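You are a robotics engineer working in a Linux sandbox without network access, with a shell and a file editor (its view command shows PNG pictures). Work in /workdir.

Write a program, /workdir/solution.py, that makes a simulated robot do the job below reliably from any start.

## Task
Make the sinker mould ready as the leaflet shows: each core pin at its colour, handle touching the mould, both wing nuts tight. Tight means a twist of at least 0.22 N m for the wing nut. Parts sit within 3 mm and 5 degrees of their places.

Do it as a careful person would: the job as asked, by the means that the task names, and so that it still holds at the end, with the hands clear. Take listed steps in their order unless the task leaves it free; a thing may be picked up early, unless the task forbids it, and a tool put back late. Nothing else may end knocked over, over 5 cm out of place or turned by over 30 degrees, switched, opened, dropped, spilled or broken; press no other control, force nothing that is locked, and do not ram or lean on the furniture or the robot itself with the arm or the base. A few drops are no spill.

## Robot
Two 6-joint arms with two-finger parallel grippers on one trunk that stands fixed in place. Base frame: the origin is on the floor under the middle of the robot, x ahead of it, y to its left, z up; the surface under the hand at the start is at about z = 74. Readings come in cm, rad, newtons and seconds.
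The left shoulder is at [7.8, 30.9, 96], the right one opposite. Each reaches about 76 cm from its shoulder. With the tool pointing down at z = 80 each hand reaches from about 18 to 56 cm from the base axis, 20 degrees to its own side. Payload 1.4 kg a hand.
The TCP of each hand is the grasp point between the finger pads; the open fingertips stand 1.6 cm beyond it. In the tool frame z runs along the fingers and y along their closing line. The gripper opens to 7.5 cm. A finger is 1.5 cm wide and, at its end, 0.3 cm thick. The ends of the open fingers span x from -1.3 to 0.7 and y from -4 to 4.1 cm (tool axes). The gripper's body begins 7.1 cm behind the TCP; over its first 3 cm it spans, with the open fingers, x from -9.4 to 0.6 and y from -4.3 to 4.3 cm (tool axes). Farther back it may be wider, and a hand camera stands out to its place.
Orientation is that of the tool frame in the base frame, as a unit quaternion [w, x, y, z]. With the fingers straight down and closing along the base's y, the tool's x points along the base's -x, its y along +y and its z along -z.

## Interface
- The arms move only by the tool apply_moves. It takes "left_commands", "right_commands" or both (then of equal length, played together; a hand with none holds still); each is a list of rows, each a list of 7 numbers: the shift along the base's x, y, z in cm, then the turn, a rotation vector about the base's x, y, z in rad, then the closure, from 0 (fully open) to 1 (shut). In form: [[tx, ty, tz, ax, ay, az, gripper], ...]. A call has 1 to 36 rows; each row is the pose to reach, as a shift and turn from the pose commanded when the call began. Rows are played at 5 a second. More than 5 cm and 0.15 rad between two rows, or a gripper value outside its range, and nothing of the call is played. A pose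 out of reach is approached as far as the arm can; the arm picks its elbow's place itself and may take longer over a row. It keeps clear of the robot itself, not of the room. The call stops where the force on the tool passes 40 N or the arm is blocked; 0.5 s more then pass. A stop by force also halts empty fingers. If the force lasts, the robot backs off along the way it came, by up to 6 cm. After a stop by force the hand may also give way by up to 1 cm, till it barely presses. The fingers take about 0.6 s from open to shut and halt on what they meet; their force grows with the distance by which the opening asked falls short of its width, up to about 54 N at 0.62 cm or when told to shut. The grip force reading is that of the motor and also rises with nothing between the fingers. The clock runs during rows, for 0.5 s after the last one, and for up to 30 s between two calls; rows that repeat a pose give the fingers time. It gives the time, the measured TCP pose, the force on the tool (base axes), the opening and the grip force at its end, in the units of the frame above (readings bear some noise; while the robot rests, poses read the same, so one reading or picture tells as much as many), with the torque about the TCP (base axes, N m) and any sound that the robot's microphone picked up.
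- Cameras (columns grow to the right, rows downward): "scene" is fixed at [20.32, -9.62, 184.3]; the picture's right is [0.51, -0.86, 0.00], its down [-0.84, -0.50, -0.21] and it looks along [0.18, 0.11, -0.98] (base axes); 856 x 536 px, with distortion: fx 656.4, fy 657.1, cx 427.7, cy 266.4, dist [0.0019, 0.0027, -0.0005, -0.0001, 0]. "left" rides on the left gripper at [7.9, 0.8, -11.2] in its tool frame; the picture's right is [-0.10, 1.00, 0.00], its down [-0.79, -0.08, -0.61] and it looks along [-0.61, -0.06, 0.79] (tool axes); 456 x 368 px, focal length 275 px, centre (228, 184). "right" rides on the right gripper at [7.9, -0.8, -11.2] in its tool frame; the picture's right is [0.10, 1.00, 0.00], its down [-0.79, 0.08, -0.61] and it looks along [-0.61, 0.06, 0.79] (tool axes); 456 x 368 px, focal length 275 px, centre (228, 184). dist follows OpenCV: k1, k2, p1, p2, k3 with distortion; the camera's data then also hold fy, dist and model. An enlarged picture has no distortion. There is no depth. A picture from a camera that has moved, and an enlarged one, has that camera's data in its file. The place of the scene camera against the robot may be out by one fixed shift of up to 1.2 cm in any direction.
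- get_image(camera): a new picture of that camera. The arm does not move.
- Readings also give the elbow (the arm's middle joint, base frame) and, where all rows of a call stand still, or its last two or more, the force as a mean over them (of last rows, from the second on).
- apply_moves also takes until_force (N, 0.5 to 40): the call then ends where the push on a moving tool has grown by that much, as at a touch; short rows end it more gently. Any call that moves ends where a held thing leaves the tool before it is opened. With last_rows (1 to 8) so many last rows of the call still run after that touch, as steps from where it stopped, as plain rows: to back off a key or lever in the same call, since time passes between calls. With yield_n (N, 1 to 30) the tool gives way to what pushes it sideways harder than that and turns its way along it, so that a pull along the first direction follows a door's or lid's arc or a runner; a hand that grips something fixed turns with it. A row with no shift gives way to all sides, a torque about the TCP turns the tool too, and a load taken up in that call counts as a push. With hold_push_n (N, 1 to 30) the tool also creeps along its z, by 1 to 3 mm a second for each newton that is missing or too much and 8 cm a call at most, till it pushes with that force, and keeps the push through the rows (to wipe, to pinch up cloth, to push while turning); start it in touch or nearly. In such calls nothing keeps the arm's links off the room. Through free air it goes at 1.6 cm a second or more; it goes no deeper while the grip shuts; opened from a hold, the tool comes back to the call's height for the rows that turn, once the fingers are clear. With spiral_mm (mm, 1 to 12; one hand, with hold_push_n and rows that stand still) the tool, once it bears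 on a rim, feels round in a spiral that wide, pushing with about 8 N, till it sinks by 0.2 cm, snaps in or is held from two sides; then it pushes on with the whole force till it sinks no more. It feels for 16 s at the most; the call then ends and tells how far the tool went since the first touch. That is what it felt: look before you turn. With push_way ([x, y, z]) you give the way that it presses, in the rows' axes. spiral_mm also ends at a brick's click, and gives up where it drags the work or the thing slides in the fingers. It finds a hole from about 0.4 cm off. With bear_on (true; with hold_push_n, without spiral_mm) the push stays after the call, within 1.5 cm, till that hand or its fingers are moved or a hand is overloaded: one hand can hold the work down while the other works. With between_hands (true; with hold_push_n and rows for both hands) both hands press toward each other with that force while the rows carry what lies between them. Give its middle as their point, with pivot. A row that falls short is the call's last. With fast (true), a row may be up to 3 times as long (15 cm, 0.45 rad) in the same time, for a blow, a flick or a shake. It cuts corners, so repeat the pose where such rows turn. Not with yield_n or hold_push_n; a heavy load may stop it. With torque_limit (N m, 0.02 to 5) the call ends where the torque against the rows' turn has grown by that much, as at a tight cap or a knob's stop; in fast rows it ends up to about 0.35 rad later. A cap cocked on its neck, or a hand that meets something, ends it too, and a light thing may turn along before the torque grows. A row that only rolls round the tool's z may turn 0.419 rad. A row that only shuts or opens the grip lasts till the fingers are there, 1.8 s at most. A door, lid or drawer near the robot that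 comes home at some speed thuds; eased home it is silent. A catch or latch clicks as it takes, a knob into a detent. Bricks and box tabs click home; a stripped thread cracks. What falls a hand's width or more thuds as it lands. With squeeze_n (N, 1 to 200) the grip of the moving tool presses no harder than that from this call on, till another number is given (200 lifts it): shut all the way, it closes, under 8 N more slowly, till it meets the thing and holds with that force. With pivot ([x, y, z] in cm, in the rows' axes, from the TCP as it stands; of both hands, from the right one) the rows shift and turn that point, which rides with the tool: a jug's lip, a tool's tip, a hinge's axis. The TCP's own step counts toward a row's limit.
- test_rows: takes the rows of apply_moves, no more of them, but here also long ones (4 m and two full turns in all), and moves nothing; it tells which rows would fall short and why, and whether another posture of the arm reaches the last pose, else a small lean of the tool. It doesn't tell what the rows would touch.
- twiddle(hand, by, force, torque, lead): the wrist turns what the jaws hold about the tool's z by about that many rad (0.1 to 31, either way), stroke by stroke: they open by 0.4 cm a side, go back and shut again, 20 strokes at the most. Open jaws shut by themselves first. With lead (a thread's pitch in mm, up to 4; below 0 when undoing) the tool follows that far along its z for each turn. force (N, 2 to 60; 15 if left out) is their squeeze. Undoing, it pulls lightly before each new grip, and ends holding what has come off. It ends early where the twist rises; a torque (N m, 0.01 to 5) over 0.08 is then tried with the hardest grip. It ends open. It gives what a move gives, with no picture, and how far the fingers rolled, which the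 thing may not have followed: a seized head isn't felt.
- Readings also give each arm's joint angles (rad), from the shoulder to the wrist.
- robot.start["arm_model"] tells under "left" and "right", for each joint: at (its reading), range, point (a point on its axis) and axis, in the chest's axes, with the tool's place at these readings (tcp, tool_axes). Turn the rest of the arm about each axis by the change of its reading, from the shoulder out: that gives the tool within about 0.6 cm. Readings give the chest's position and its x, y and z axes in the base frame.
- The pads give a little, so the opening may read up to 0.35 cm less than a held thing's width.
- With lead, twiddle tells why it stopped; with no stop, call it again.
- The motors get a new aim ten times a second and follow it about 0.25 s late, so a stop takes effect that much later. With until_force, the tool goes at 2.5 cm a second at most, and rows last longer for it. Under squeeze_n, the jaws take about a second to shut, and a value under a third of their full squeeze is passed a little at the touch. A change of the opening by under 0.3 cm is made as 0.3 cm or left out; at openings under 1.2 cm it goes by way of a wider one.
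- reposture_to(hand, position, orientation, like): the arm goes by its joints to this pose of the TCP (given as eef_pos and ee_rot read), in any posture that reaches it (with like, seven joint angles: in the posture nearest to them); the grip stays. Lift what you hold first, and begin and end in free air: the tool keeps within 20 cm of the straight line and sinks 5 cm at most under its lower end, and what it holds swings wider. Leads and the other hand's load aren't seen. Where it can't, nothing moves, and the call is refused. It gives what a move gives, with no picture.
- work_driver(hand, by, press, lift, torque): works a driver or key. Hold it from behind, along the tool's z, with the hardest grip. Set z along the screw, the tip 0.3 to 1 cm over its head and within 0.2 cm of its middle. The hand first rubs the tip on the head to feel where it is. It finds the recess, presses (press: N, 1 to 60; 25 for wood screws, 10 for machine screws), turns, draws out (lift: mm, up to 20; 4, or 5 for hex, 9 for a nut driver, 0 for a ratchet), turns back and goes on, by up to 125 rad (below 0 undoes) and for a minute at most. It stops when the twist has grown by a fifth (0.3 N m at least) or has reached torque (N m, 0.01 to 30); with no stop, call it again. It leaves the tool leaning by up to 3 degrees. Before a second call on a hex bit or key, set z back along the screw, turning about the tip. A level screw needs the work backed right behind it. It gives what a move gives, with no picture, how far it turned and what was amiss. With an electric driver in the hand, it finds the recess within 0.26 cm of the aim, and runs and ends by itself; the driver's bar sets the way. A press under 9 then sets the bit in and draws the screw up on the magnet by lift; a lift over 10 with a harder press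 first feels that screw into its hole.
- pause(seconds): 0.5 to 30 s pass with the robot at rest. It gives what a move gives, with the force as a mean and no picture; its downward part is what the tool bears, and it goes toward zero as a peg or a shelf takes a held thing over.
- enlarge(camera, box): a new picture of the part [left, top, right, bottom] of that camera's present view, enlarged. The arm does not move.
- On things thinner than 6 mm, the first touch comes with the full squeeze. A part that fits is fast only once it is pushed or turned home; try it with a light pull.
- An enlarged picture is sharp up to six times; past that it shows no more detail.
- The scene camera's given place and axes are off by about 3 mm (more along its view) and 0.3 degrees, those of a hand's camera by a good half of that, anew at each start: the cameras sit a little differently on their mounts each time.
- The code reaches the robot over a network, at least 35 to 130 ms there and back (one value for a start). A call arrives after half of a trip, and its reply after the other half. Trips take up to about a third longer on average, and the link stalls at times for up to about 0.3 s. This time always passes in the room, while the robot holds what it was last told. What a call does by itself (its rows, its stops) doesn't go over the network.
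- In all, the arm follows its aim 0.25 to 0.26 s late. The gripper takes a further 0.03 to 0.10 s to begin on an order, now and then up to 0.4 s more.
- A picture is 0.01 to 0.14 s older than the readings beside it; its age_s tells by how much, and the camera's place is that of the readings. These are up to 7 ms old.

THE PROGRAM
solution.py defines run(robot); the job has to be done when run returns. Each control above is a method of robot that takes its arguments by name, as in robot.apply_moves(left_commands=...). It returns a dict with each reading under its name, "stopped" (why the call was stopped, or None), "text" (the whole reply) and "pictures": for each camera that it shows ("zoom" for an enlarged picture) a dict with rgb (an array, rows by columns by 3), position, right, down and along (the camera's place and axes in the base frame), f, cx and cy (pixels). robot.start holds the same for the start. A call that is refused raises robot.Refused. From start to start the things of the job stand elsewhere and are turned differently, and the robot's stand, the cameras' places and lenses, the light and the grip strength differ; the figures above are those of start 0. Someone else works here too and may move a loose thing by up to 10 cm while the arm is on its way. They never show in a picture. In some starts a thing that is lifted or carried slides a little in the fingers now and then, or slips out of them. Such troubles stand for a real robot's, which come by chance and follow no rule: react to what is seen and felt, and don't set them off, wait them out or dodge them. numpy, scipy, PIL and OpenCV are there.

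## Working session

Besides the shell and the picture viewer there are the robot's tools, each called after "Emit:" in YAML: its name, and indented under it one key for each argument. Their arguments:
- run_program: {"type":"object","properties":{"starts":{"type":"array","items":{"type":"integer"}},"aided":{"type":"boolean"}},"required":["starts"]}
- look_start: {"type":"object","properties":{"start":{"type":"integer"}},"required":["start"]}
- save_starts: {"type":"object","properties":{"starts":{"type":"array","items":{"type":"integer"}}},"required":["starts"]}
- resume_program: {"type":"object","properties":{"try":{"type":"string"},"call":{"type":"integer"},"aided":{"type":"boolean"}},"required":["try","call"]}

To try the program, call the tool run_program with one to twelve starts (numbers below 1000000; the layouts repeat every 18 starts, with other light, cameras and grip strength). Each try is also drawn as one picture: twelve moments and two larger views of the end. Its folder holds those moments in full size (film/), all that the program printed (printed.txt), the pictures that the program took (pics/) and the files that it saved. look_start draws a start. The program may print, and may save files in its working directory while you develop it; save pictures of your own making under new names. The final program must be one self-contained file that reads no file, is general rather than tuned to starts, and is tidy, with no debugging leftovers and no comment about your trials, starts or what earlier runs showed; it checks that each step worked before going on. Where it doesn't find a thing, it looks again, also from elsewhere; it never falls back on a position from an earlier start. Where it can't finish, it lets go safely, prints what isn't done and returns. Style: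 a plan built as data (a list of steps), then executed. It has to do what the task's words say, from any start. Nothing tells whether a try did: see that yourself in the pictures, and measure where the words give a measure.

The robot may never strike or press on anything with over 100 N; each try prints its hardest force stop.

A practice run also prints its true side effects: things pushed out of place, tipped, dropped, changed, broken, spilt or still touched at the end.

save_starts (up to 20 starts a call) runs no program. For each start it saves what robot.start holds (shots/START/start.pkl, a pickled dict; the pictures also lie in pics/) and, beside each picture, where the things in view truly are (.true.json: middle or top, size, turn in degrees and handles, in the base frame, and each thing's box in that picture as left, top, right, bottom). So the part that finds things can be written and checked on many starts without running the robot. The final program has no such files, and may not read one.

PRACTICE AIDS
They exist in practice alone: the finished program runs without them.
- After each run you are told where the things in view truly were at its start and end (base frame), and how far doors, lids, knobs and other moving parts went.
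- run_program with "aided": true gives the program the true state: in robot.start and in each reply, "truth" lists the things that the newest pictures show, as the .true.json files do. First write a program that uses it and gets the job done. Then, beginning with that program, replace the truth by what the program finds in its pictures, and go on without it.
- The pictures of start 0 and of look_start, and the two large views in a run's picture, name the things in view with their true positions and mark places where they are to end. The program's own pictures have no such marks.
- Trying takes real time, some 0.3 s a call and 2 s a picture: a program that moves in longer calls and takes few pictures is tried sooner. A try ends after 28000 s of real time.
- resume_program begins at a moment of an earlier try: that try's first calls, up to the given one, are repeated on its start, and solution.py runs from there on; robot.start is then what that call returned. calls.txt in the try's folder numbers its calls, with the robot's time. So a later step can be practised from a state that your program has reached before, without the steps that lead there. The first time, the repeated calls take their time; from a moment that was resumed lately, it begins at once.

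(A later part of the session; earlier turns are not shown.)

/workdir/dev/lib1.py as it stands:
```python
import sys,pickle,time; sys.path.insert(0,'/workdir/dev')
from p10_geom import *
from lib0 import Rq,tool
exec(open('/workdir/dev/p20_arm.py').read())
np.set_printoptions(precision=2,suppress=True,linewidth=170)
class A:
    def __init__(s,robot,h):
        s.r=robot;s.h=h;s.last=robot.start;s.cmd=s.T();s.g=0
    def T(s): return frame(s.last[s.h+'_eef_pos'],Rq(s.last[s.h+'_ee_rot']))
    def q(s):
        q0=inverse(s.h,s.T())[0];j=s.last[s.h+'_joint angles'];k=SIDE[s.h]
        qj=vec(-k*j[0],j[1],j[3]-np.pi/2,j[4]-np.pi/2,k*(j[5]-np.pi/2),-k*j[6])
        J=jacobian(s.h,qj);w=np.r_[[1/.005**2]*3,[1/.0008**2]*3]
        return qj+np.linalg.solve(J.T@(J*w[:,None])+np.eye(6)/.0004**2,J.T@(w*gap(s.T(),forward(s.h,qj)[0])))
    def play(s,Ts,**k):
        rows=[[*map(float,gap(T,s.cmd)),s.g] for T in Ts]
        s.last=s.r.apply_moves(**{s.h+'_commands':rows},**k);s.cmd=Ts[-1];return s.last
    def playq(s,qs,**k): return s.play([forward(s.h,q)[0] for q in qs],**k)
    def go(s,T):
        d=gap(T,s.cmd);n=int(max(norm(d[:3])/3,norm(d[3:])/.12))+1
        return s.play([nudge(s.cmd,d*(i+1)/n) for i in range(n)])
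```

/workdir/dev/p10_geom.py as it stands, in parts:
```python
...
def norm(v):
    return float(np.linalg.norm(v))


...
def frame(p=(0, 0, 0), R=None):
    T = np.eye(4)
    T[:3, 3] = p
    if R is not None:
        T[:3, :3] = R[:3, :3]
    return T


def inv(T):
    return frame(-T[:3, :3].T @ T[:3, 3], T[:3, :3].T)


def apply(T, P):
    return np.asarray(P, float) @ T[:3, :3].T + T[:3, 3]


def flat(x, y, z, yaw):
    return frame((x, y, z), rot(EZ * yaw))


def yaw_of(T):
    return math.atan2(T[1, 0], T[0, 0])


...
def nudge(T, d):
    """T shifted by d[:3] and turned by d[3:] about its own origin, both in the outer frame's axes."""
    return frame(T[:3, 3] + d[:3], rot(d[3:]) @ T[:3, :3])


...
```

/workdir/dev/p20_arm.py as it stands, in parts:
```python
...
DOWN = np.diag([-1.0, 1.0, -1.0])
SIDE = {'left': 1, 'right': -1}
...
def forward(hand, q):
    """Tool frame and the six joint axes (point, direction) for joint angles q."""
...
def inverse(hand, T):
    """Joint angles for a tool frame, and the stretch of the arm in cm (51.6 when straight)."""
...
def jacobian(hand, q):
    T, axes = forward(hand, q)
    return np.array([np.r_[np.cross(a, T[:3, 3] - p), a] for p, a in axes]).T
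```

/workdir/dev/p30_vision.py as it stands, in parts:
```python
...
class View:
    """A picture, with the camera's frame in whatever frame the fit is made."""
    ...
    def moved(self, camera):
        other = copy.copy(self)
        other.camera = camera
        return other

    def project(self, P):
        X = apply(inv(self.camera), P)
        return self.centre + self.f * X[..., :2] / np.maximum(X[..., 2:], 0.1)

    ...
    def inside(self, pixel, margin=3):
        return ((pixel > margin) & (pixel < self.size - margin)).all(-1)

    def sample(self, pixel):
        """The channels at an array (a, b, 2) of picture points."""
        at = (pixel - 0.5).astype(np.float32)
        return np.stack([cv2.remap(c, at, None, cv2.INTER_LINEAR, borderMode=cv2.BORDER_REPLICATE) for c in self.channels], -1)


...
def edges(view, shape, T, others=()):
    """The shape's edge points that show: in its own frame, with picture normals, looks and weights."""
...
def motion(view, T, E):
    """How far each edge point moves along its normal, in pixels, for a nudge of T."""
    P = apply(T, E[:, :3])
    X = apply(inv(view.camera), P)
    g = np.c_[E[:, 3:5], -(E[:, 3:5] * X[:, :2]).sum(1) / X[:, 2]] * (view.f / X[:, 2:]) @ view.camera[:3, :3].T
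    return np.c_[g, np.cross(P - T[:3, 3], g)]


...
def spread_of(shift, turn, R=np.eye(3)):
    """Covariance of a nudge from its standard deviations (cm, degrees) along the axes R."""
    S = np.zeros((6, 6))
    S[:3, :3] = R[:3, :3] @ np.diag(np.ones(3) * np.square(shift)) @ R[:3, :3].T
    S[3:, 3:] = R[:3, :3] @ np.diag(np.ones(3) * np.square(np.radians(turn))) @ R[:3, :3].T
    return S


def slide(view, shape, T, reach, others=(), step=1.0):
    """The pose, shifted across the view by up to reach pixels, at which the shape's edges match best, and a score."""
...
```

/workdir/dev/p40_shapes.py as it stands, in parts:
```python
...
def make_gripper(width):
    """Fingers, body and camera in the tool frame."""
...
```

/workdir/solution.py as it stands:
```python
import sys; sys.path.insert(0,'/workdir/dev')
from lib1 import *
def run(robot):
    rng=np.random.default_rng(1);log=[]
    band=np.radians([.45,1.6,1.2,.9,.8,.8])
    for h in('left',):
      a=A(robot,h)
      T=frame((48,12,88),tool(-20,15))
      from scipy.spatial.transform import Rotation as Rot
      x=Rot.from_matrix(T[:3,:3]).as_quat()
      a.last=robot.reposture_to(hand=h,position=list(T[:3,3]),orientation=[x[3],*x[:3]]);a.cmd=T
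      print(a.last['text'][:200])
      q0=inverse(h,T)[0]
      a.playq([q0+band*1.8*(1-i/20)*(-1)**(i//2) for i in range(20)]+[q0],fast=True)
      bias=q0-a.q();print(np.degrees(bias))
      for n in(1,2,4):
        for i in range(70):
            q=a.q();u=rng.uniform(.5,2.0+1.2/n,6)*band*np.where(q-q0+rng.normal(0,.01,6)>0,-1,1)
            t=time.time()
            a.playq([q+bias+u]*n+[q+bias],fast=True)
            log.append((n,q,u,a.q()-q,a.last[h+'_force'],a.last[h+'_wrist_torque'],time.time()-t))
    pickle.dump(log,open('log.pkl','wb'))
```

View /tmp/m.png

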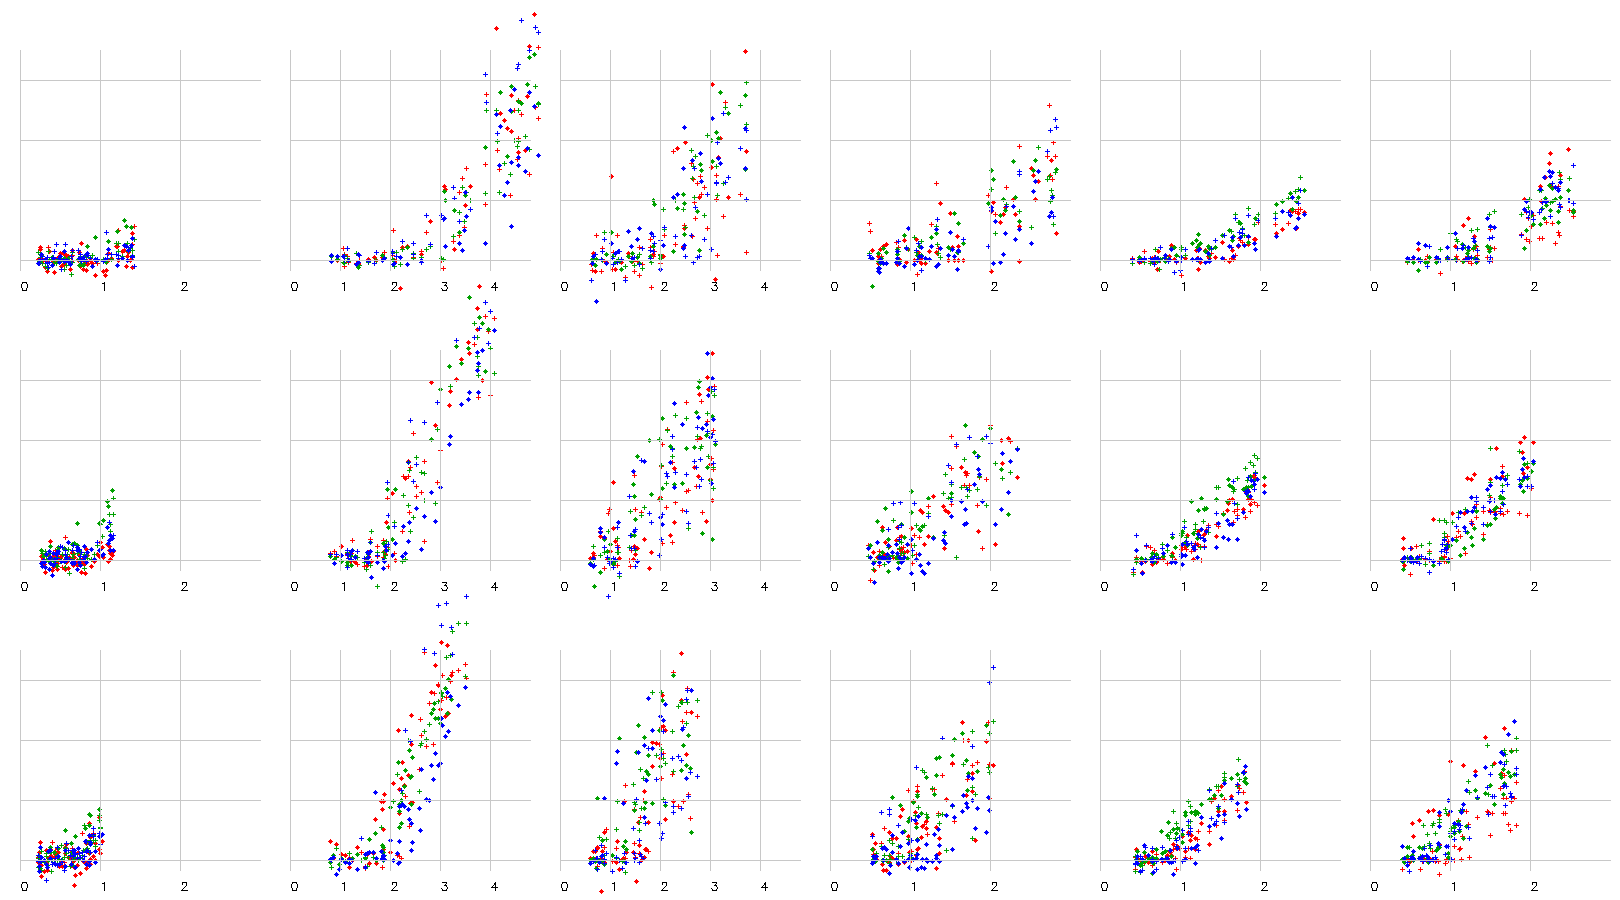

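```bash
cd /workdir/dev; cat > /tmp/p.py <<'E'
from pm import *
from scipy.optimize import least_squares
np.set_printoptions(precision=2)
for n in(1,2,4):
  for j in range(6):
    R=[]
    for si,s in enumerate((0,3,7)):
        L=pickle.load(open(f'/workdir/runs/011_start{s}/log.pkl','rb'));last=np.zeros(6);qm=np.mean([l[1] for l in L],0)
        for i,(m,q,u,d,F,M,t) in enumerate(L):
            if m==n and i:R.append((si,np.degrees(u),np.degrees(d),last.copy(),np.degrees(q-qm),np.degrees(L[i-1][2]),np.degrees(L[i-1][3])))
            last=np.where(abs(d)>.002,np.sign(d),last)
    S,U,D,P,Q,U1,D1=[np.array(x) for x in zip(*R)]
    def f(x,mode):
        v=U[:,j]+x[4:7][S]
        if mode>0:v=v+x[7]*P[:,j]+x[8]*U1[:,j]+x[9]*D1[:,j]
        if mode>1:v=v+np.delete(U,j,1)@x[10:15]+np.delete(D,j,1)@x[15:20]
        return np.r_[np.sign(v)*x[0]*.15*np.logaddexp(0,(abs(v)-x[1:4][S])/.15)+(x[20]*P[:,j] if mode else 0)-D[:,j],x[4:]*.02]
    o=[]
    for mode in range(3):
        r=least_squares(f,np.r_[.7,[np.median(abs(U[:,j]))*.8]*3,np.zeros(17)],args=(mode,));o.append(r.fun[:len(S)].std())
    print(n,j+1,np.array(o),'g,th',r.x[:4],'b',r.x[4:7],'hist',r.x[[7,8,9,20]],'cu',r.x[10:15],'cd',r.x[15:20])
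E
./r /tmp/p.py
```

```text
1 1 [0.05 0.05 0.05] g,th [0.64 1.22 1.08 1.37] b [-0.27  0.26  0.02] hist [ 0.04 -0.04  0.24  0.01] cu [ 0.01  0.    0.01  0.01 -0.13] cd [ 0.01  0.03 -0.04 -0.04  0.49]
1 2 [0.21 0.15 0.12] g,th [0.69 2.8  2.85 2.86] b [ 0.14  0.17 -0.3 ] hist [-0.08 -0.02 -0.25  0.01] cu [ 0.04  0.08 -0.11 -0.01 -0.06] cd [ 0.06 -0.42  0.67  0.06  0.44]
1 3 [0.24 0.23 0.19] g,th [0.58 1.71 1.68 1.81] b [0.17 0.05 0.06] hist [ 0.09 -0.04 -0.2  -0.02] cu [-0.06  0.06  0.27 -0.    0.01] cd [ 0.38 -0.33 -1.35 -0.38  0.03]
1 4 [0.15 0.15 0.12] g,th [0.44 1.13 1.18 1.31] b [-0.26  0.12 -0.15] hist [ 0.13 -0.06 -0.37 -0.01] cu [ 0.01 -0.08  0.16 -0.02 -0.09] cd [-0.63  0.27 -0.52  0.1   0.17]
1 5 [0.05 0.05 0.05] g,th [0.38 1.47 1.02 1.32] b [-0.02 -0.06 -0.12] hist [-0.06 -0.03  0.    0.01] cu [ 0.01 -0.02 -0.01 -0.    0.05] cd [-0.67  0.04  0.01 -0.05 -0.23]
1 6 [0.08 0.07 0.07] g,th [0.43 1.08 1.07 1.01] b [ 0.35 -0.23  0.11] hist [ 0.   -0.1   0.22 -0.  ] cu [-0.06  0.   -0.01  0.03  0.05] cd [ 0.88  0.    0.03 -0.14 -0.32]
2 1 [0.06 0.06 0.05] g,th [1.13 1.   0.83 1.03] b [-0.27  0.1  -0.03] hist [-0.04 -0.07  0.33  0.01] cu [-0.    0.02 -0.03  0.   -0.06] cd [ 0.06 -0.04  0.08 -0.06  0.15]
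2 2 [0.17 0.17 0.15] g,th [0.9  1.79 1.77 1.88] b [ 0.14  0.14 -0.18] hist [-0.   -0.02 -0.03  0.  ] cu [ 0.01  0.06 -0.1   0.06  0.02] cd [-0.02 -0.1   0.25 -0.18 -0.06]
2 3 [0.29 0.29 0.25] g,th [0.59 1.1  1.04 1.03] b [-0.03  0.08 -0.08] hist [ 0.03 -0.03 -0.03 -0.03] cu [ 0.03  0.03  0.47 -0.04  0.07] cd [-0.12 -0.08 -1.44  0.1  -0.18]
2 4 [0.17 0.16 0.13] g,th [0.62 0.79 0.7  0.76] b [-0.09  0.09 -0.19] hist [ 0.02 -0.11  0.2  -0.01] cu [ 0.06 -0.04  0.17  0.04  0.01] cd [-0.15  0.08 -0.42 -0.06 -0.05]
2 5 [0.08 0.08 0.07] g,th [0.65 1.04 0.78 1.03] b [ 0.05 -0.02 -0.09] hist [-0.06  0.01 -0.1   0.04] cu [ 0.03 -0.01  0.01  0.03  0.07] cd [-0.06 -0.01 -0.04 -0.11 -0.25]
2 6 [0.09 0.09 0.09] g,th [0.61 0.65 0.72 0.72] b [ 0.23 -0.17  0.05] hist [-0.06 -0.05  0.19  0.01] cu [-0.02 -0.01 -0.01  0.    0.06] cd [ 0.22  0.01  0.01 -0.05 -0.2 ]
4 1 [0.07 0.07 0.07] g,th [1.76 0.94 0.83 0.99] b [-0.21  0.13 -0.06] hist [-0.01 -0.    0.14  0.01] cu [-0.02 -0.03  0.02  0.08 -0.1 ] cd [ 0.06  0.05 -0.09 -0.21  0.23]
4 2 [0.19 0.18 0.15] g,th [1.08 1.71 1.74 1.75] b [ 0.17 -0.1  -0.21] hist [ 0.02 -0.01  0.01  0.  ] cu [-0.05  0.09 -0.13  0.05  0.06] cd [ 0.1  -0.19  0.33 -0.09 -0.13]
4 3 [0.29 0.28 0.23] g,th [0.75 1.07 0.85 0.92] b [-0.1   0.02 -0.05] hist [-0.   -0.03 -0.02  0.01] cu [-0.01  0.11  0.43  0.02  0.03] cd [ 0.06 -0.26 -0.98 -0.09 -0.12]
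4 4 [0.18 0.17 0.13] g,th [0.72 0.74 0.63 0.67] b [-0.16  0.18 -0.26] hist [ 0.11 -0.03  0.02 -0.06] cu [ 0.09 -0.06  0.19 -0.06 -0.02] cd [-0.14  0.13 -0.39  0.2   0.09]
4 5 [0.09 0.09 0.08] g,th [0.71 0.94 0.67 0.94] b [ 0.06 -0.07 -0.03] hist [-0.05  0.03 -0.05  0.03] cu [ 0.    0.01 -0.   -0.06  0.03] cd [-0.21 -0.07 -0.03  0.14 -0.12]
4 6 [0.1 0.1 0.1] g,th [0.77 0.69 0.66 0.7 ] b [ 0.36 -0.11  0.13] hist [ 0.02 -0.04  0.08 -0.01] cu [-0.04  0.    0.01  0.04  0.02] cd [ 0.37 -0.03 -0.01 -0.11 -0.07]
```

```bash
cd /workdir/dev; cat > /tmp/p.py <<'E'
from pm import *
np.set_printoptions(precision=2)
for s in(0,3,7):
    L=pickle.load(open(f'/workdir/runs/011_start{s}/log.pkl','rb'))
    X=np.array([-l[3] for l in L]);tau=np.array([jacobian('left',l[1]+l[3]).T@np.r_[np.array(l[4])/100,l[5]] for l in L])
    K=np.linalg.lstsq(np.c_[X,np.ones(len(X))],tau,rcond=None)[0];print(np.diag(K),K[6],(tau-np.c_[X,np.ones(len(X))]@K).std(0),X.std(0)*57)
print(K.T)
S=pickle.load(open('/workdir/shots/0/start.pkl','rb'));print(S['arm_model']['left']['range'],S.keys())
L=pickle.load(open(f'/workdir/runs/010_start0/log.pkl','rb'))
for i in(6,7):print({k:v for k,v in L[i]['pic'].items() if k!='rgb'},L[i]['box'])
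E
./r /tmp/p.py
```

```text
[-29.57 -11.38 -96.21 -29.06  -5.59  -5.36] [ 0.1   0.25  0.22  0.09  0.03 -0.01] [0.25 0.62 1.07 0.73 0.09 0.04] [0.1  0.88 0.64 0.45 0.26 0.39]
[ -28.03  -11.51 -112.37  -14.63   -5.98   -6.2 ] [-0.06  0.3   0.25  0.07 -0.02  0.  ] [0.21 0.52 0.85 0.58 0.08 0.03] [0.14 0.86 0.69 0.46 0.37 0.41]
[ -41.27  -11.26 -111.08  -17.12   -5.89   -5.79] [ 0.02  0.02 -0.42 -0.43  0.01 -0.01] [0.24 0.47 0.83 0.58 0.09 0.04] [0.09 0.84 0.63 0.4  0.27 0.4 ]
[[ -41.27    0.16    0.49    2.23   -3.38    1.07    0.02]
 [  32.6   -11.26  -72.69  -11.36    3.      2.57    0.02]
 [  60.31   25.47 -111.08  -20.66   15.03    0.15   -0.42]
 [  41.94   32.94  -71.14  -17.12   13.54   -1.35   -0.43]
 [ -18.24   -0.04    0.38    0.43   -5.89   -1.25    0.01]
 [  -3.12    0.41   -0.64    0.17   -0.98   -5.79   -0.01]]
[[-2.58309, 3.01942], [-1.53589, 2.05949], [0.0, 0.0], [0.03491, 3.05433], [-1.53589, 1.53589], [0.03491, 3.10669], [-2.05949, 2.05949]] dict_keys(['stopped', 'text', 'time_s', 'left_eef_pos', 'left_ee_rot', 'left_force', 'left_wrist_torque', 'left_gripper_width', 'left_gripper_force', 'left_joint angles', 'left_elbow', 'right_eef_pos', 'right_ee_rot', 'right_force', 'right_wrist_torque', 'right_gripper_width', 'right_gripper_force', 'right_joint angles', 'right_elbow', 'chest position', 'chest axes', 'pictures', 'arm_model'])
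{'position': array([41.93, 23.08, 96.45]), 'right': array([ 0.71,  0.7 , -0.01]), 'down': array([ 0.56, -0.57,  0.61]), 'along': array([ 0.42, -0.44, -0.8 ]), 'f': 274.9, 'cx': 228.0, 'cy': 184.0, 'age_s': 0.083} None
{'position': array([41.94, 23.1 , 96.5 ]), 'right': array([ 0.72,  0.7 , -0.01]), 'down': array([ 0.56, -0.57,  0.6 ]), 'along': array([ 0.42, -0.44, -0.8 ]), 'f': 688.3, 'cx': 228.0, 'cy': 353.0, 'age_s': 0.087} [np.float64(137.43929827577222), np.float64(43.444221269900765), np.float64(319.8392982757722), np.float64(190.64422126990075)]
```

```bash
cd /workdir/dev; cat > /tmp/p.py <<'E'
from pm import *
np.set_printoptions(precision=2)
L=sum([pickle.load(open(f'/workdir/runs/011_start{s}/log.pkl','rb')) for s in(0,3,7)],[])
X=np.array([-l[3] for l in L]);W=np.array([np.r_[l[4],l[5]] for l in L]);J=jacobian('left',np.mean([l[1] for l in L],0));J[:3]/=100
A=np.linalg.lstsq(np.c_[X,np.ones(len(X))],W,rcond=None)[0][:6].T;print(A,(W-X@A.T).std(0))
print('exact',np.linalg.inv(J.T)*[80,80,80,10,10,10],sep='\n');print('pos',np.linalg.pinv(J[:3].T)*[80,80,80,10,10,10],sep='\n')
E
./r /tmp/p.py
```

```text
[[ -20.25 -131.68  251.42   62.89   -3.68   10.56]
 [ -62.44   55.61 -109.31  -21.94   -3.7   -19.46]
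 [  -8.1    53.07  108.25    3.53    7.68    2.47]
 [  -0.91    0.19    0.02   -2.2    -4.65   -1.03]
 [  -0.15    0.47   -0.12   -4.34    1.94    0.65]
 [  -0.7    -0.06   -0.03    0.03   -0.84    5.02]] [2.64 1.26 0.9  0.03 0.04 0.03]
exact
[[  69.53  318.41 -533.07   26.72   -2.29    8.38]
 [ 160.81 -138.42  231.94  -11.95   -5.31   19.39]
 [  -0.    -55.33 -228.52   35.48    0.      0.  ]
 [ -27.66   33.11  -58.12    7.11    9.77   -0.91]
 [  11.96   76.48 -134.27   16.4    -4.22    0.39]
 [  -0.27    0.32   -0.61    0.17    2.65   -9.68]]
pos
[[  60.89   87.5  -127.74  -22.72    2.76    0.5 ]
 [ 140.4   -37.78   55.16    9.81    6.37    1.78]
 [  -0.07 -173.87  -20.4    10.06   -0.      0.11]]
```

```bash
cd /workdir/dev; cat > /tmp/p.py <<'E'
from pm import *
import json
for s in range(18):
    tr={}
    for f in glob.glob(f'/workdir/shots/{s}/pics/*.true.json'):
        d=json.load(open(f));d=d if isinstance(d,list) else d.get('things',d)
        for t in d: tr[t['name'],tuple(t['centre'])]=t
    g=lambda n:[t for t in tr.values() if t['name']==n]
    print(s,*[(n[:5],[t['centre'][:2]+[t['yaw']] for t in g(n)]) for n in('sinker mould','leaflet','mould top','brass dowel')],[t['centre'][:2] for t in tr.values() if 'spool' in t['name']])
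    if s==13:print(g('leaflet'))
E
./r /tmp/p.py | tr -d "'(),[]" | sed 's/\.0 / /g'
```

```text
0 sinke 46.7 -4 -92 leafl  mould 52 -36.5 -98 brass 56.5 29.9 90 41 37.7 139 
1 sinke 48.6 6 -89 leafl  mould 58.4 -25.6 -95 brass 59 39.6 96 45.7 52.2 143 
2 sinke 49.4 -6 -94 leafl  mould 53.6 -36.1 -79 brass 59.3 31.6 91 37.8 8.3 -82 
3 sinke 44 -5.6 -92 leafl  mould 58.2 -38.5 -99 brass 56.6 31.6 85 60.7 5.6 153 
4 sinke 44.4 -5.5 -99 leafl  mould 57.9 -39.8 -93 brass 55.3 28.3 93 40.8 12.1 -24 
5 sinke 46.5 -5.7 -93 leafl  mould 54.7 -35.9 -90 brass 38.2 35.5 -79 
6 sinke 52.8 0 -89 leafl  mould 59.7 -32.3 -82 brass 63.7 34.9 93 45 42.7 4 
7 sinke 49.8 -0.6 -83 leafl  mould 61.6 -33.3 -86 brass 65.9 36.9 86 62.4 45.1 -152 
8 sinke 54.5 4.5 -93 leafl  mould 56.1 -27.7 -65 brass 61.9 41.6 92 64.6 9.2 -52 
9 sinke 50.7 -3.3 -88 leafl  mould 54.9 -34 -87 brass 60.7 30.8 86 40.3 14.3 -152 
10 sinke 49.2 -5.2 -92 leafl  mould 57.5 -36 -94 brass 58.9 31.1 101 48.4 13 48 
11 sinke 50.6 -4.8 -85 leafl  mould 52.7 -35.7 -71 brass 60.1 29.4 94 38.6 21.6 -25 
12 sinke 55.6 -0.5 -90 leafl  mould 60.1 -34.2 -86 brass 64.3 36 94 65.5 -5.5 73 
13 sinke 61.6 -11.3 -88 leafl  mould 65.7 -42.8 -91 brass 68.2 24.3 91 47.3 14 -101 

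14 sinke 48.4 -4.5 -85 leafl  mould 55.9 -36.2 -89 brass 55.3 27.7 91 37.2 3.1 25 
15 sinke 55.1 1.3 -92 leafl  mould 63.5 -28.5 -89 brass 63.3 33.6 67 41.1 14.3 -88 
16 sinke 44.6 1.4 -93 leafl  mould 55.1 -34.9 -109 brass 55.4 34.4 83 57 -2.6 12 
17 sinke 45.5 6.1 -92 leafl  mould 53.6 -27.3 -94 brass 58.1 43 97 67.7 31.2 -142 
```

```bash
cd /workdir/dev; cat > p00_head.py <<'E'
"""Makes the sinker mould ready as its leaflet shows: dowels, core pins, top, washers, wing nuts.

The hand cameras fit models of the things to their edges. The same fits correct the arms' joint readings, and
friction in the joints is met with short pulses. Lengths are in cm, angles in rad unless marked."""

import copy
import functools
import itertools
import math
from collections import namedtuple

import cv2
import numpy as np
from scipy.spatial import ConvexHull
from scipy.spatial.transform import Rotation

E
cat >> p20_arm.py <<'E'


def gravity(hand, q, payload):
    """Rough torques of the arm's weight on the joints, in N m."""
    T, axes = forward(hand, q)
    p = [point for point, _ in axes]
    masses = (((p[1] + p[2]) / 2, 1.2, 1), ((p[2] + p[3]) / 2, 1.0, 2), ((p[3] + p[4]) / 2, 0.45, 3), (p[4], 0.35, 4),
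              (apply(T, (-4.4, 0, -10)), 0.75, 5), (T[:3, 3], payload, 5))
    moments = [sum(m * (at - point) for at, m, link in masses if link >= j) for j, point in enumerate(p)]
    return np.array([0.0981 * (m[0] * a[1] - m[1] * a[0]) for m, (_, a) in zip(moments, axes)])


def posed(hand, x, y, z, heading=0.0, lean=0.0, roll=0.0):
    """A tool frame from a place (y counts to the hand's own side) and three angles in degrees."""
    s = SIDE[hand]
    return frame((x, s * y, z), rot(EZ * rad(s * heading)) @ rot(-EY * rad(lean)) @ rot(EZ * rad(s * roll)) @ DOWN)
E
cat > p50_cell.py <<'E'
# ---------------------------------------------------------------- arms and their calibration

LOWEST = np.radians([-100, -60, -82, -80, -80, -110])
HIGHEST = np.radians([100, 100, 80, -9, 80, 110])
STIFFNESS = vec(60, 60, 60, 7.5, 7.5, 7.5)
FRICTION = np.radians([0.9, 1.75, 1.0, 0.72, 0.85, 0.68])
PULSE_GAIN = vec(1.0, 0.9, 0.65, 0.62, 0.65, 0.61)
PULSE_SCATTER = np.radians([0.08, 0.15, 0.2, 0.12, 0.07, 0.08])
BACKLASH = np.radians([0.15, 0.04, 0, 0.08, 0.15, 0.18])
SAG = np.radians([0, 0.07, 0.2, 0.4, 0, 0])
WANDER = rad(0.06)
JAWS = 7.5


class Trouble(Exception):
    """A step did not come off."""


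class Belief:
    """A Kalman filter over the errors of both arms and the places of the fixtures."""

    def __init__(self):
        self.x, self.P = np.zeros(0), np.zeros((0, 0))

    def add(self, values, sigma):
        n = len(self.x)
        self.x, self.P = np.r_[self.x, values], np.pad(self.P, (0, len(values)))
        self.P[n:, n:] = np.diag(np.square(sigma))
        return slice(n, len(self.x))

    def fade(self, part, keep, sigma):
        self.x[part] *= keep
        self.P[part] *= keep
        self.P[:, part] *= keep
        self.loosen(part, sigma * math.sqrt(1 - keep ** 2))

    def loosen(self, part, sigma):
        self.P[part, part] += np.eye(part.stop - part.start) * np.square(sigma)

    def update(self, model, fitted):
        """model() gives where a thing should appear and how that moves with the state; fitted is where it did."""
        soften = np.linalg.inv(np.eye(6) + fitted.information @ spread_of(0.012, 0.04))
        H, pull, before = soften @ fitted.information, soften @ fitted.pull, self.x.copy()
        for _ in range(3):
            T, A = model()
            gain = self.P @ A.T @ np.linalg.inv(np.eye(6) + H @ A @ self.P @ A.T)
            self.x = before + gain @ (H @ (gap(fitted.T, T) + A @ (self.x - before)) + pull)
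        P = self.P - gain @ H @ A @ self.P
        self.P = (P + P.T) / 2


def carried(offset):
    """Takes the nudge of a frame to that of a frame fixed to it at this offset."""
    A = np.eye(6)
    A[:3, 3:] = np.cross(np.eye(3), offset).T
    return A


def turned_by(R):
    return np.kron(np.eye(2), R[:3, :3])


class Arm:
    def __init__(self, robot, belief, hand):
        self.robot, self.belief, self.hand = robot, belief, hand
        self.offset = belief.add(np.zeros(6), np.full(6, rad(2.2)))
        self.sag = belief.add(SAG, 0.4 * SAG + 1e-6)
        self.local = belief.add(np.zeros(6), np.full(6, WANDER))
        self.mount = belief.add(np.zeros(6), [0.18] * 3 + [rad(0.3)] * 3)
        self.closure, self.payload, self.slack = 0.0, 0.0, np.zeros(6)
        self.threshold = np.array([FRICTION, FRICTION])
        self.q = self.aim = None
        self.read(robot.start)
        picture = robot.start['pictures'][hand]
        U, _, V = np.linalg.svd(np.array([picture['right'], picture['down'], picture['along']]).T)
        self.lens = inv(forward(hand, self.q)[0]) @ frame(picture['position'], U @ V)

    # What the readings say.

    def read(self, reply):
        hand, s = self.hand, SIDE[self.hand]
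        j, (w, x, y, z) = reply[hand + '_joint angles'], reply[hand + '_ee_rot']
        q = vec(-s * j[0], j[1], j[3] - math.pi / 2, j[4] - math.pi / 2, s * (j[5] - math.pi / 2), -s * j[6])
        T = frame(reply[hand + '_eef_pos'], Rotation.from_quat([x, y, z, w]).as_matrix())
        J, weight = jacobian(hand, q), 1 / np.repeat([0.005, 0.0008], 3) ** 2
        q = q + np.linalg.solve(J.T @ (J * weight[:, None]) + np.eye(6) / 0.0004 ** 2, J.T @ (weight * gap(T, forward(hand, q)[0])))
        if self.q is not None:
            step = q - self.q
            self.slack = np.clip(self.slack - step, -BACKLASH, BACKLASH)
            self.belief.fade(self.local, math.exp(-math.sqrt(norm(step) / 0.2)), WANDER)
            self.belief.loosen(self.offset, rad(0.02) * math.sqrt(norm(step)))
        self.q, self.width, self.load = q, reply[hand + '_gripper_width'], gravity(hand, q, self.payload)
        self.force, self.torque, self.reply = vec(*reply[hand + '_force']), vec(*reply[hand + '_wrist_torque']), reply
        return reply

    def error(self, load=None):
        x = self.belief.x
        return x[self.offset] + x[self.sag] * (self.load if load is None else load) + x[self.local]

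    def tool(self):
        """Where the tool truly is."""
        return forward(self.hand, self.q + self.error() + self.slack)[0]

    def joints_for(self, T):
        """The joint readings at which the tool truly is at T."""
        q = inverse(self.hand, T)[0]
        return q - self.error(gravity(self.hand, q, self.payload))

    def eye(self):
        """The camera in the tool frame."""
        return nudge(self.lens, self.belief.x[self.mount])

    def camera(self):
        return self.tool() @ self.eye()

    def camera_slope(self):
        """The camera's frame, and its nudge for a change of the belief."""
        tool, A = self.tool(), np.zeros((6, len(self.belief.x)))
        camera = tool @ self.eye()
        J = carried(camera[:3, 3] - tool[:3, 3]) @ jacobian(self.hand, self.q + self.error())
        A[:, self.offset], A[:, self.sag], A[:, self.local], A[:, self.mount] = J, J * self.load, J, turned_by(tool)
        return camera, A

    # Pictures.

    def picture(self):
        reply = self.read(self.robot.get_image(camera=self.hand))
        self.wide = View(reply['pictures'][self.hand], self.camera())
        return self.wide

    def zoom(self, at, size):
        """An enlarged picture that spans size cm round a point."""
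        view = self.wide.moved(self.camera())
        half = view.size * np.clip(size * view.f / norm(at - view.camera[:3, 3]) / view.size[1], 1 / 6, 0.8) / 2
        middle = np.clip(view.project(at), half, view.size - half)
        reply = self.read(self.robot.enlarge(camera=self.hand, box=[int(round(v)) for v in (*(middle - half), *(middle + half))]))
        return View(reply['pictures']['zoom'], self.camera())

    def gripper(self):
        return make_gripper(round(self.width, 2)), self.tool()

    def check_mount(self, view):
        """Corrects the camera's place on the hand from where the fingers show."""
        shape, eye = self.gripper()[0], self.eye()
        view = view.moved(eye)

        def model():
            A = np.zeros((6, len(self.belief.x)))
            A[:, self.mount] = -carried(-eye[:3, 3])
            return eye @ inv(self.eye()), A

        A = model()[1]
        fitted = fit([view], shape, np.eye(4), A @ self.belief.P @ A.T + spread_of(0.02, 0.05), start=slide(view, shape, np.eye(4), 8)[0])
        if fitted.quality > 0.6:
            self.belief.update(model, fitted._replace(information=fitted.information / 4, pull=fitted.pull / 4))

    # Motion.

    def offset_for(self, force, torque=(0, 0, 0), q=None):
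        """How far the joints are aimed past their places for the tool to exert a force (N) and a torque (N m)."""
        return jacobian(self.hand, self.q if q is None else q).T @ np.r_[np.asarray(force) / 100, torque] / STIFFNESS

    def holding(self, q):
        """The aim that leaves the joints at rest at q."""
        return q + self.offset_for(EZ * 9.81 * self.payload, q=q) if self.payload else q

    def resync(self):
        """Sets the robot's commanded pose, which can't be read, to a known one. The hand must be in free air."""
        self.aim = np.clip(self.holding(self.q), LOWEST, HIGHEST)
        T = forward(self.hand, self.aim)[0]
        x, y, z, w = Rotation.from_matrix(T[:3, :3]).as_quat()
        self.read(self.robot.reposture_to(hand=self.hand, position=T[:3, 3].tolist(), orientation=[w, x, y, z]))

    def play(self, aims, closures=None, **options):
        """Plays joint aims as rows. After a stop the commanded pose is taken to be where the arm is."""
        closures = [self.closure] * len(aims) if closures is None else closures
        for first in range(0, len(aims), 36):
            origin, rows = forward(self.hand, self.aim)[0], []
            for aim, closure in zip(aims[first:first + 36], closures[first:first + 36]):
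                rows.append([*gap(forward(self.hand, aim)[0], origin).tolist(), float(closure)])
                self.aim, self.closure = aim, closure
            reply = self.read(self.robot.apply_moves(**{self.hand + '_commands': rows}, fast=True, **options))
            if reply['stopped']:
                self.aim = self.q
                return False
        return True

    def follow(self, path):
        """Goes through joint angles, leading each joint by its friction."""
        aims, last = [], self.q
        for q in path:
            lead = np.clip((q - last) / rad(0.25), -1, 1) * FRICTION
            aims.append(self.holding(q) + lead)
            last = q
        return self.play(aims + [aims[-1]] * 2 + [self.holding(last)])

    def line_to(self, T, pace=1.2):
        """A straight move of the tool."""
        start = self.tool()
        way = gap(T, start)
        n = int(max(norm(way[:3]) / pace, norm(way[3:]) / (0.05 * pace))) + 1
        return self.follow([self.joints_for(nudge(start, way * (i + 1) / n)) for i in range(n)])

    def swing_to(self, *frames):
        """A move by the joints through these tool frames."""
        path = [self.q]
        for T in frames:
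            a, b = path[-1], self.joints_for(T)
            way = gap(forward(self.hand, b)[0], forward(self.hand, a)[0])
            n = int(max(norm(way[:3]) / 3.5, norm(way[3:]) / 0.13, abs(b - a).max() / 0.13)) + 1
            path += [a + (b - a) * (i + 1) / n for i in range(n)]
        return self.follow(path[1:-1] + [0.3 * path[-2] + 0.7 * path[-1], path[-1]])

    def pulse(self, step):
        """Makes the joints slip by small steps, and learns how much of a push that takes."""
        before, moving, way = self.q, abs(step) > 1e-6, (step > 0).astype(int)
        push = np.sign(step) * (self.threshold[way, range(6)] + np.minimum(abs(step) / PULSE_GAIN, abs(step) + rad(0.8)))
        self.play([self.holding(before) + push * moving] * 2 + [self.holding(before + step)])
        short = np.clip((step - (self.q - before)) * np.sign(step), -rad(0.4), rad(0.4))
        self.threshold[way, range(6)] += 0.35 * short * moving
        self.threshold = np.clip(self.threshold, 0.45 * FRICTION, 1.6 * FRICTION)

    def settle(self, T, point=(0, 0, 0), across=0.1, up=0.2, turn=1.5, tries=8):
        """Pulses till a point of the tool is where T puts it, within these tolerances (cm, cm, degrees)."""
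        scale = 1 / np.r_[across, across, up, np.ones(3) * np.radians(turn)]
        for attempt in range(tries + 1):
            tool = self.tool()
            miss = scale * np.r_[apply(T, point) - apply(tool, point), gap(T, tool)[3:]]
            if max(norm(miss[:2]), abs(miss[2:]).max()) < 1 or attempt == tries:
                return attempt < tries
            J = scale[:, None] * (carried(tool[:3, :3] @ vec(*point)) @ jacobian(self.hand, self.q + self.error()))
            size, options = (J ** 2).sum(0), []
            for use in itertools.product((0, 1), repeat=6):
                K = J * use
                step = np.linalg.solve(K.T @ K + np.diag(0.002 * size + 100), K.T @ miss)
                scatter = size @ (use * (PULSE_SCATTER + 0.1 * abs(step)) ** 2)
                options.append((norm(miss - K @ step) ** 2 + scatter + 1e3 * (not any(use)), step))
            step = min(options, key=lambda option: option[0])[1]
            self.pulse(step + (np.sign(step) * BACKLASH + self.slack) * (abs(step) > 1e-6))

    def grip(self, width, **options):
        self.closure = float(np.clip(1 - width / JAWS, 0, 1))
        return self.play([self.aim] * 3, **options)
E
cat > p60_find.py <<'E'
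# ---------------------------------------------------------------- finding things

TABLE_COLOUR, WOOD, STEEL, SLATE = (110, 75, 55), (195, 160, 105), (150, 150, 150), (55, 62, 68)


def patch(x, y, z, colour, step=1.6):
    xs, ys = (np.linspace(a, b, max(1, round((b - a) / step))) for a, b in (x, y))
    return [(a, b, z, *colour) for a in xs for b in ys]


def surround(x, y, z):
    """Table top round a rectangle."""
    return sum((patch(a, b, z, TABLE_COLOUR) for a, b in ((x, (y[0], y[0])), (x, (y[1], y[1])), ((x[0], x[0]), y), ((x[1], x[1]), y))), [])


def rim(x, y, z, colour):
    return [(*p[:3], *colour) for p in surround(x, y, z)]


SKETCHES = {
    'mould': patch((-11.5, 11.5), (-1.8, 1.8), 0, STEEL) + patch((-13, 13), (-5, -5), -2, SLATE) + surround((-15.5, 15.5), (-9.5, 6.5), -3)
    + patch((-13, -10), (-7, -6), -2.2, SLATE, 0.7) + patch((10, 13), (-7, -6), -2.2, SLATE, 0.7),
    'pin board': rim((-11, 11), (-8.5, 8.5), BOARD, WOOD) + patch((-9, 9), (4.5, 5), BOARD, WOOD) + surround((-13.3, 13.3), (-11, 11.5), 0),
    'clamp board': patch((-12.5, 12.5), (-7.5, -1), BOARD, WOOD, 2.2) + patch((-11.8, 11.8), (2.7, 6.3), 3.6, STEEL)
    + surround((-15, 15), (-10, 12), 0)}


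def tone(rgb):
    """Brightness and two hues, on scales that the light does not change."""
    r, g, b = np.moveaxis(np.log(np.asarray(rgb, np.float32) + 12), -1, 0)
    return np.stack([0.5 * g, b - r, g - r], -1)


def sketch_search(view, hidden, sketch, z, count=3):
    """The likeliest places of a fixture on the table, by a sketch of its colours."""
    sketch, step = np.array(sketch, float), 0.8
    xs, ys = np.arange(10, 92, step), np.arange(-80, 80, step)
    want, layers, margin = tone(sketch[:, 3:]), {}, 24
    want -= want.mean(0)
    for level in np.unique(sketch[:, 2]):
        u = view.project(np.stack(np.broadcast_arrays(xs[:, None], ys, z + level), -1))
        shown = view.inside(u) * (cv2.remap(hidden, u.astype(np.float32), None, cv2.INTER_NEAREST) == 0)
        seen = tone(cv2.blur(view.sample(u)[..., :3], (2, 2))) * shown[..., None]
        layers[level] = np.dstack([seen, (seen ** 2).sum(-1), shown]).astype(np.float32)
    found = []
    for yaw in np.radians(np.arange(-130, -49, 4)):
        cells = np.round(apply(flat(0, 0, 0, yaw), sketch[:, :3])[:, :2] / step).astype(int) + margin
        total = both = 0
        for (i, j), level, colour in zip(cells, sketch[:, 2], want):
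            part = layers[level][i:len(xs) - 2 * margin + i, j:len(ys) - 2 * margin + j]
            total, both = total + part, both + np.dstack([part[..., :3] @ colour, part[..., 4:] * colour])
        n = np.maximum(total[..., 4], 1)
        together = both[..., 0] - (total[..., :3] * both[..., 1:]).sum(-1) / n
        score = together / np.sqrt(np.maximum(total[..., 3] - (total[..., :3] ** 2).sum(-1) / n, 0) + 0.005 * n) / norm(want)
        i, j = np.unravel_index(score.argmax(), score.shape)
        found.append((float(score[i, j]), flat(xs[i + margin], ys[j + margin], z, yaw)))
    found.sort(key=lambda f: -f[0])
    return found[:count]


def silhouette(view, shape, T, scale=1.0):
    mask = np.zeros((view.size[::-1] * scale).astype(int), np.uint8)
    for solid in shape.solids:
        X = apply(inv(view.camera) @ T, solid.points)
        u = np.clip(view.centre + view.f * X[:, :2] / np.maximum(X[:, 2:], 0.3), -1e4, 1e4)
        cv2.fillConvexPoly(mask, cv2.convexHull(np.int32((u * scale - 0.5) * 8)), 1, cv2.LINE_8, 3)
    return mask


class Fixture:
    """Something that stands flat on the table, and whose place is part of the belief."""

    def __init__(self, belief, name, shape, z):
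        self.belief, self.name, self.shape, self.z, self.found = belief, name, shape, z, False
        self.place = belief.add(np.zeros(3), [20, 20, 0.5])

    @property
    def T(self):
        x, y, yaw = self.belief.x[self.place]
        return flat(x, y, self.z, yaw)

    def forget(self, T):
        """Starts afresh from a rough place."""
        self.belief.fade(self.place, 0, vec(10, 10, 0.3))
        self.belief.x[self.place] = T[0, 3], T[1, 3], yaw_of(T)

    def appearance(self, arm, assumed):
        """Where it should appear to the arm's camera, if that is drawn at an assumed frame; and its slope."""
        camera, A = arm.camera_slope()
        T, shift = self.T, assumed @ inv(camera)
        A = -carried(T[:3, 3] - camera[:3, 3]) @ A
        A[[0, 1, 5], range(self.place.start, self.place.stop)] = 1
        return shift @ T, turned_by(shift) @ A

    def measure(self, arm, views, others):
        """The best fit in pictures that the arm took from where it is."""
        camera = arm.camera()
        views = [view.moved(camera) for view in views]
        T, A = self.appearance(arm, camera)
        spread = A @ self.belief.P @ A.T + spread_of(0.03, 0.1)
        E = edges(views[0], self.shape, T, others)
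        if len(E) < 40:
            return None
        J = motion(views[0], T, E)
        doubt = math.sqrt(((J @ spread) * J).sum(1).mean())
        fitted = fit(views, self.shape, T, spread, others, (4, 3, 2)) if doubt < 2 else None
        if fitted is None or fitted.quality < 0.7:
            reach = np.clip(3 * doubt, 8, 24)
            wider = spread + spread_of(0.1, 0.2)
            start = slide(views[0], self.shape, T, reach, others, max(1.0, reach / 12))[0]
            start = fit(views[:1], self.shape, T, wider, others, (8, 6, 4, 3), start).T
            second = fit(views, self.shape, T, wider, others, (4, 3, 2), start)
            fitted = second if fitted is None or second.quality > fitted.quality + 0.03 else fitted
        return fitted

    def accept(self, arm, fitted):
        camera = arm.camera()
        self.belief.update(lambda: self.appearance(arm, camera), fitted)
        self.found = True
E
cat > build.py <<'E'
"build.py [extra dev file]: concatenates the parts into ../solution.py"
import sys,glob
s=''
for f in sorted(glob.glob('/workdir/dev/p[0-9]0_*.py')):
    t=open(f).read()
    if 'p10' in f:t=t[t.index('# ---'):]
    s+=t.rstrip('\n')+('\n\n' if 'p00' in f else '\n\n\n')
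s=s.rstrip('\n')+'\n'
open('/workdir/dev/core.py','w').write(s)
for f in sys.argv[1:]: s+='\n\n'+open(f).read()
open('/workdir/solution.py','w').write(s)
E
cat > x1.py <<'E'
import pickle,time
np.set_printoptions(precision=2,suppress=True,linewidth=170)
def run(robot):
    b=Belief();arms={h:Arm(robot,b,h) for h in SIDE};log=[]
    for h,a in arms.items():
        a.resync();a.swing_to(posed(h,27,48,99,25))
    for h,a in arms.items():
        for p in((29,42,99,10),(30,28,99,-10),(30,17,98,-30),(36,33,92,0,5),(36,12,91,-25,5)):
            a.swing_to(posed(h,*p));v=a.picture();log.append((h,{k:x for k,x in a.reply.items()}))
        n=[];pl=a.pulse
        a.pulse=lambda s:(n.append(1),pl(s))
        rng=np.random.default_rng(0);o=[]
        for i in range(8):
            T=posed(h,rng.uniform(42,54),rng.uniform(8,30),rng.uniform(86,88),-15,rng.uniform(20,30));a.swing_to(T);e=norm(gap(T,a.tool())[:3])
            T=nudge(T,vec(0,0,-3,0,0,0));a.line_to(T);n.clear();e2=gap(T,a.tool())[:3];ok=a.settle(T,across=.06);o.append(f'{e:.2f} {e2} {len(n)}')
        print(h,' | '.join(o))
        a.swing_to(posed(h,27,48,99,25))
    pickle.dump((robot.start,log),open('log.pkl','wb'))
E
python build.py x1.py; python -c "import core"
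```

```text
(no output)
```

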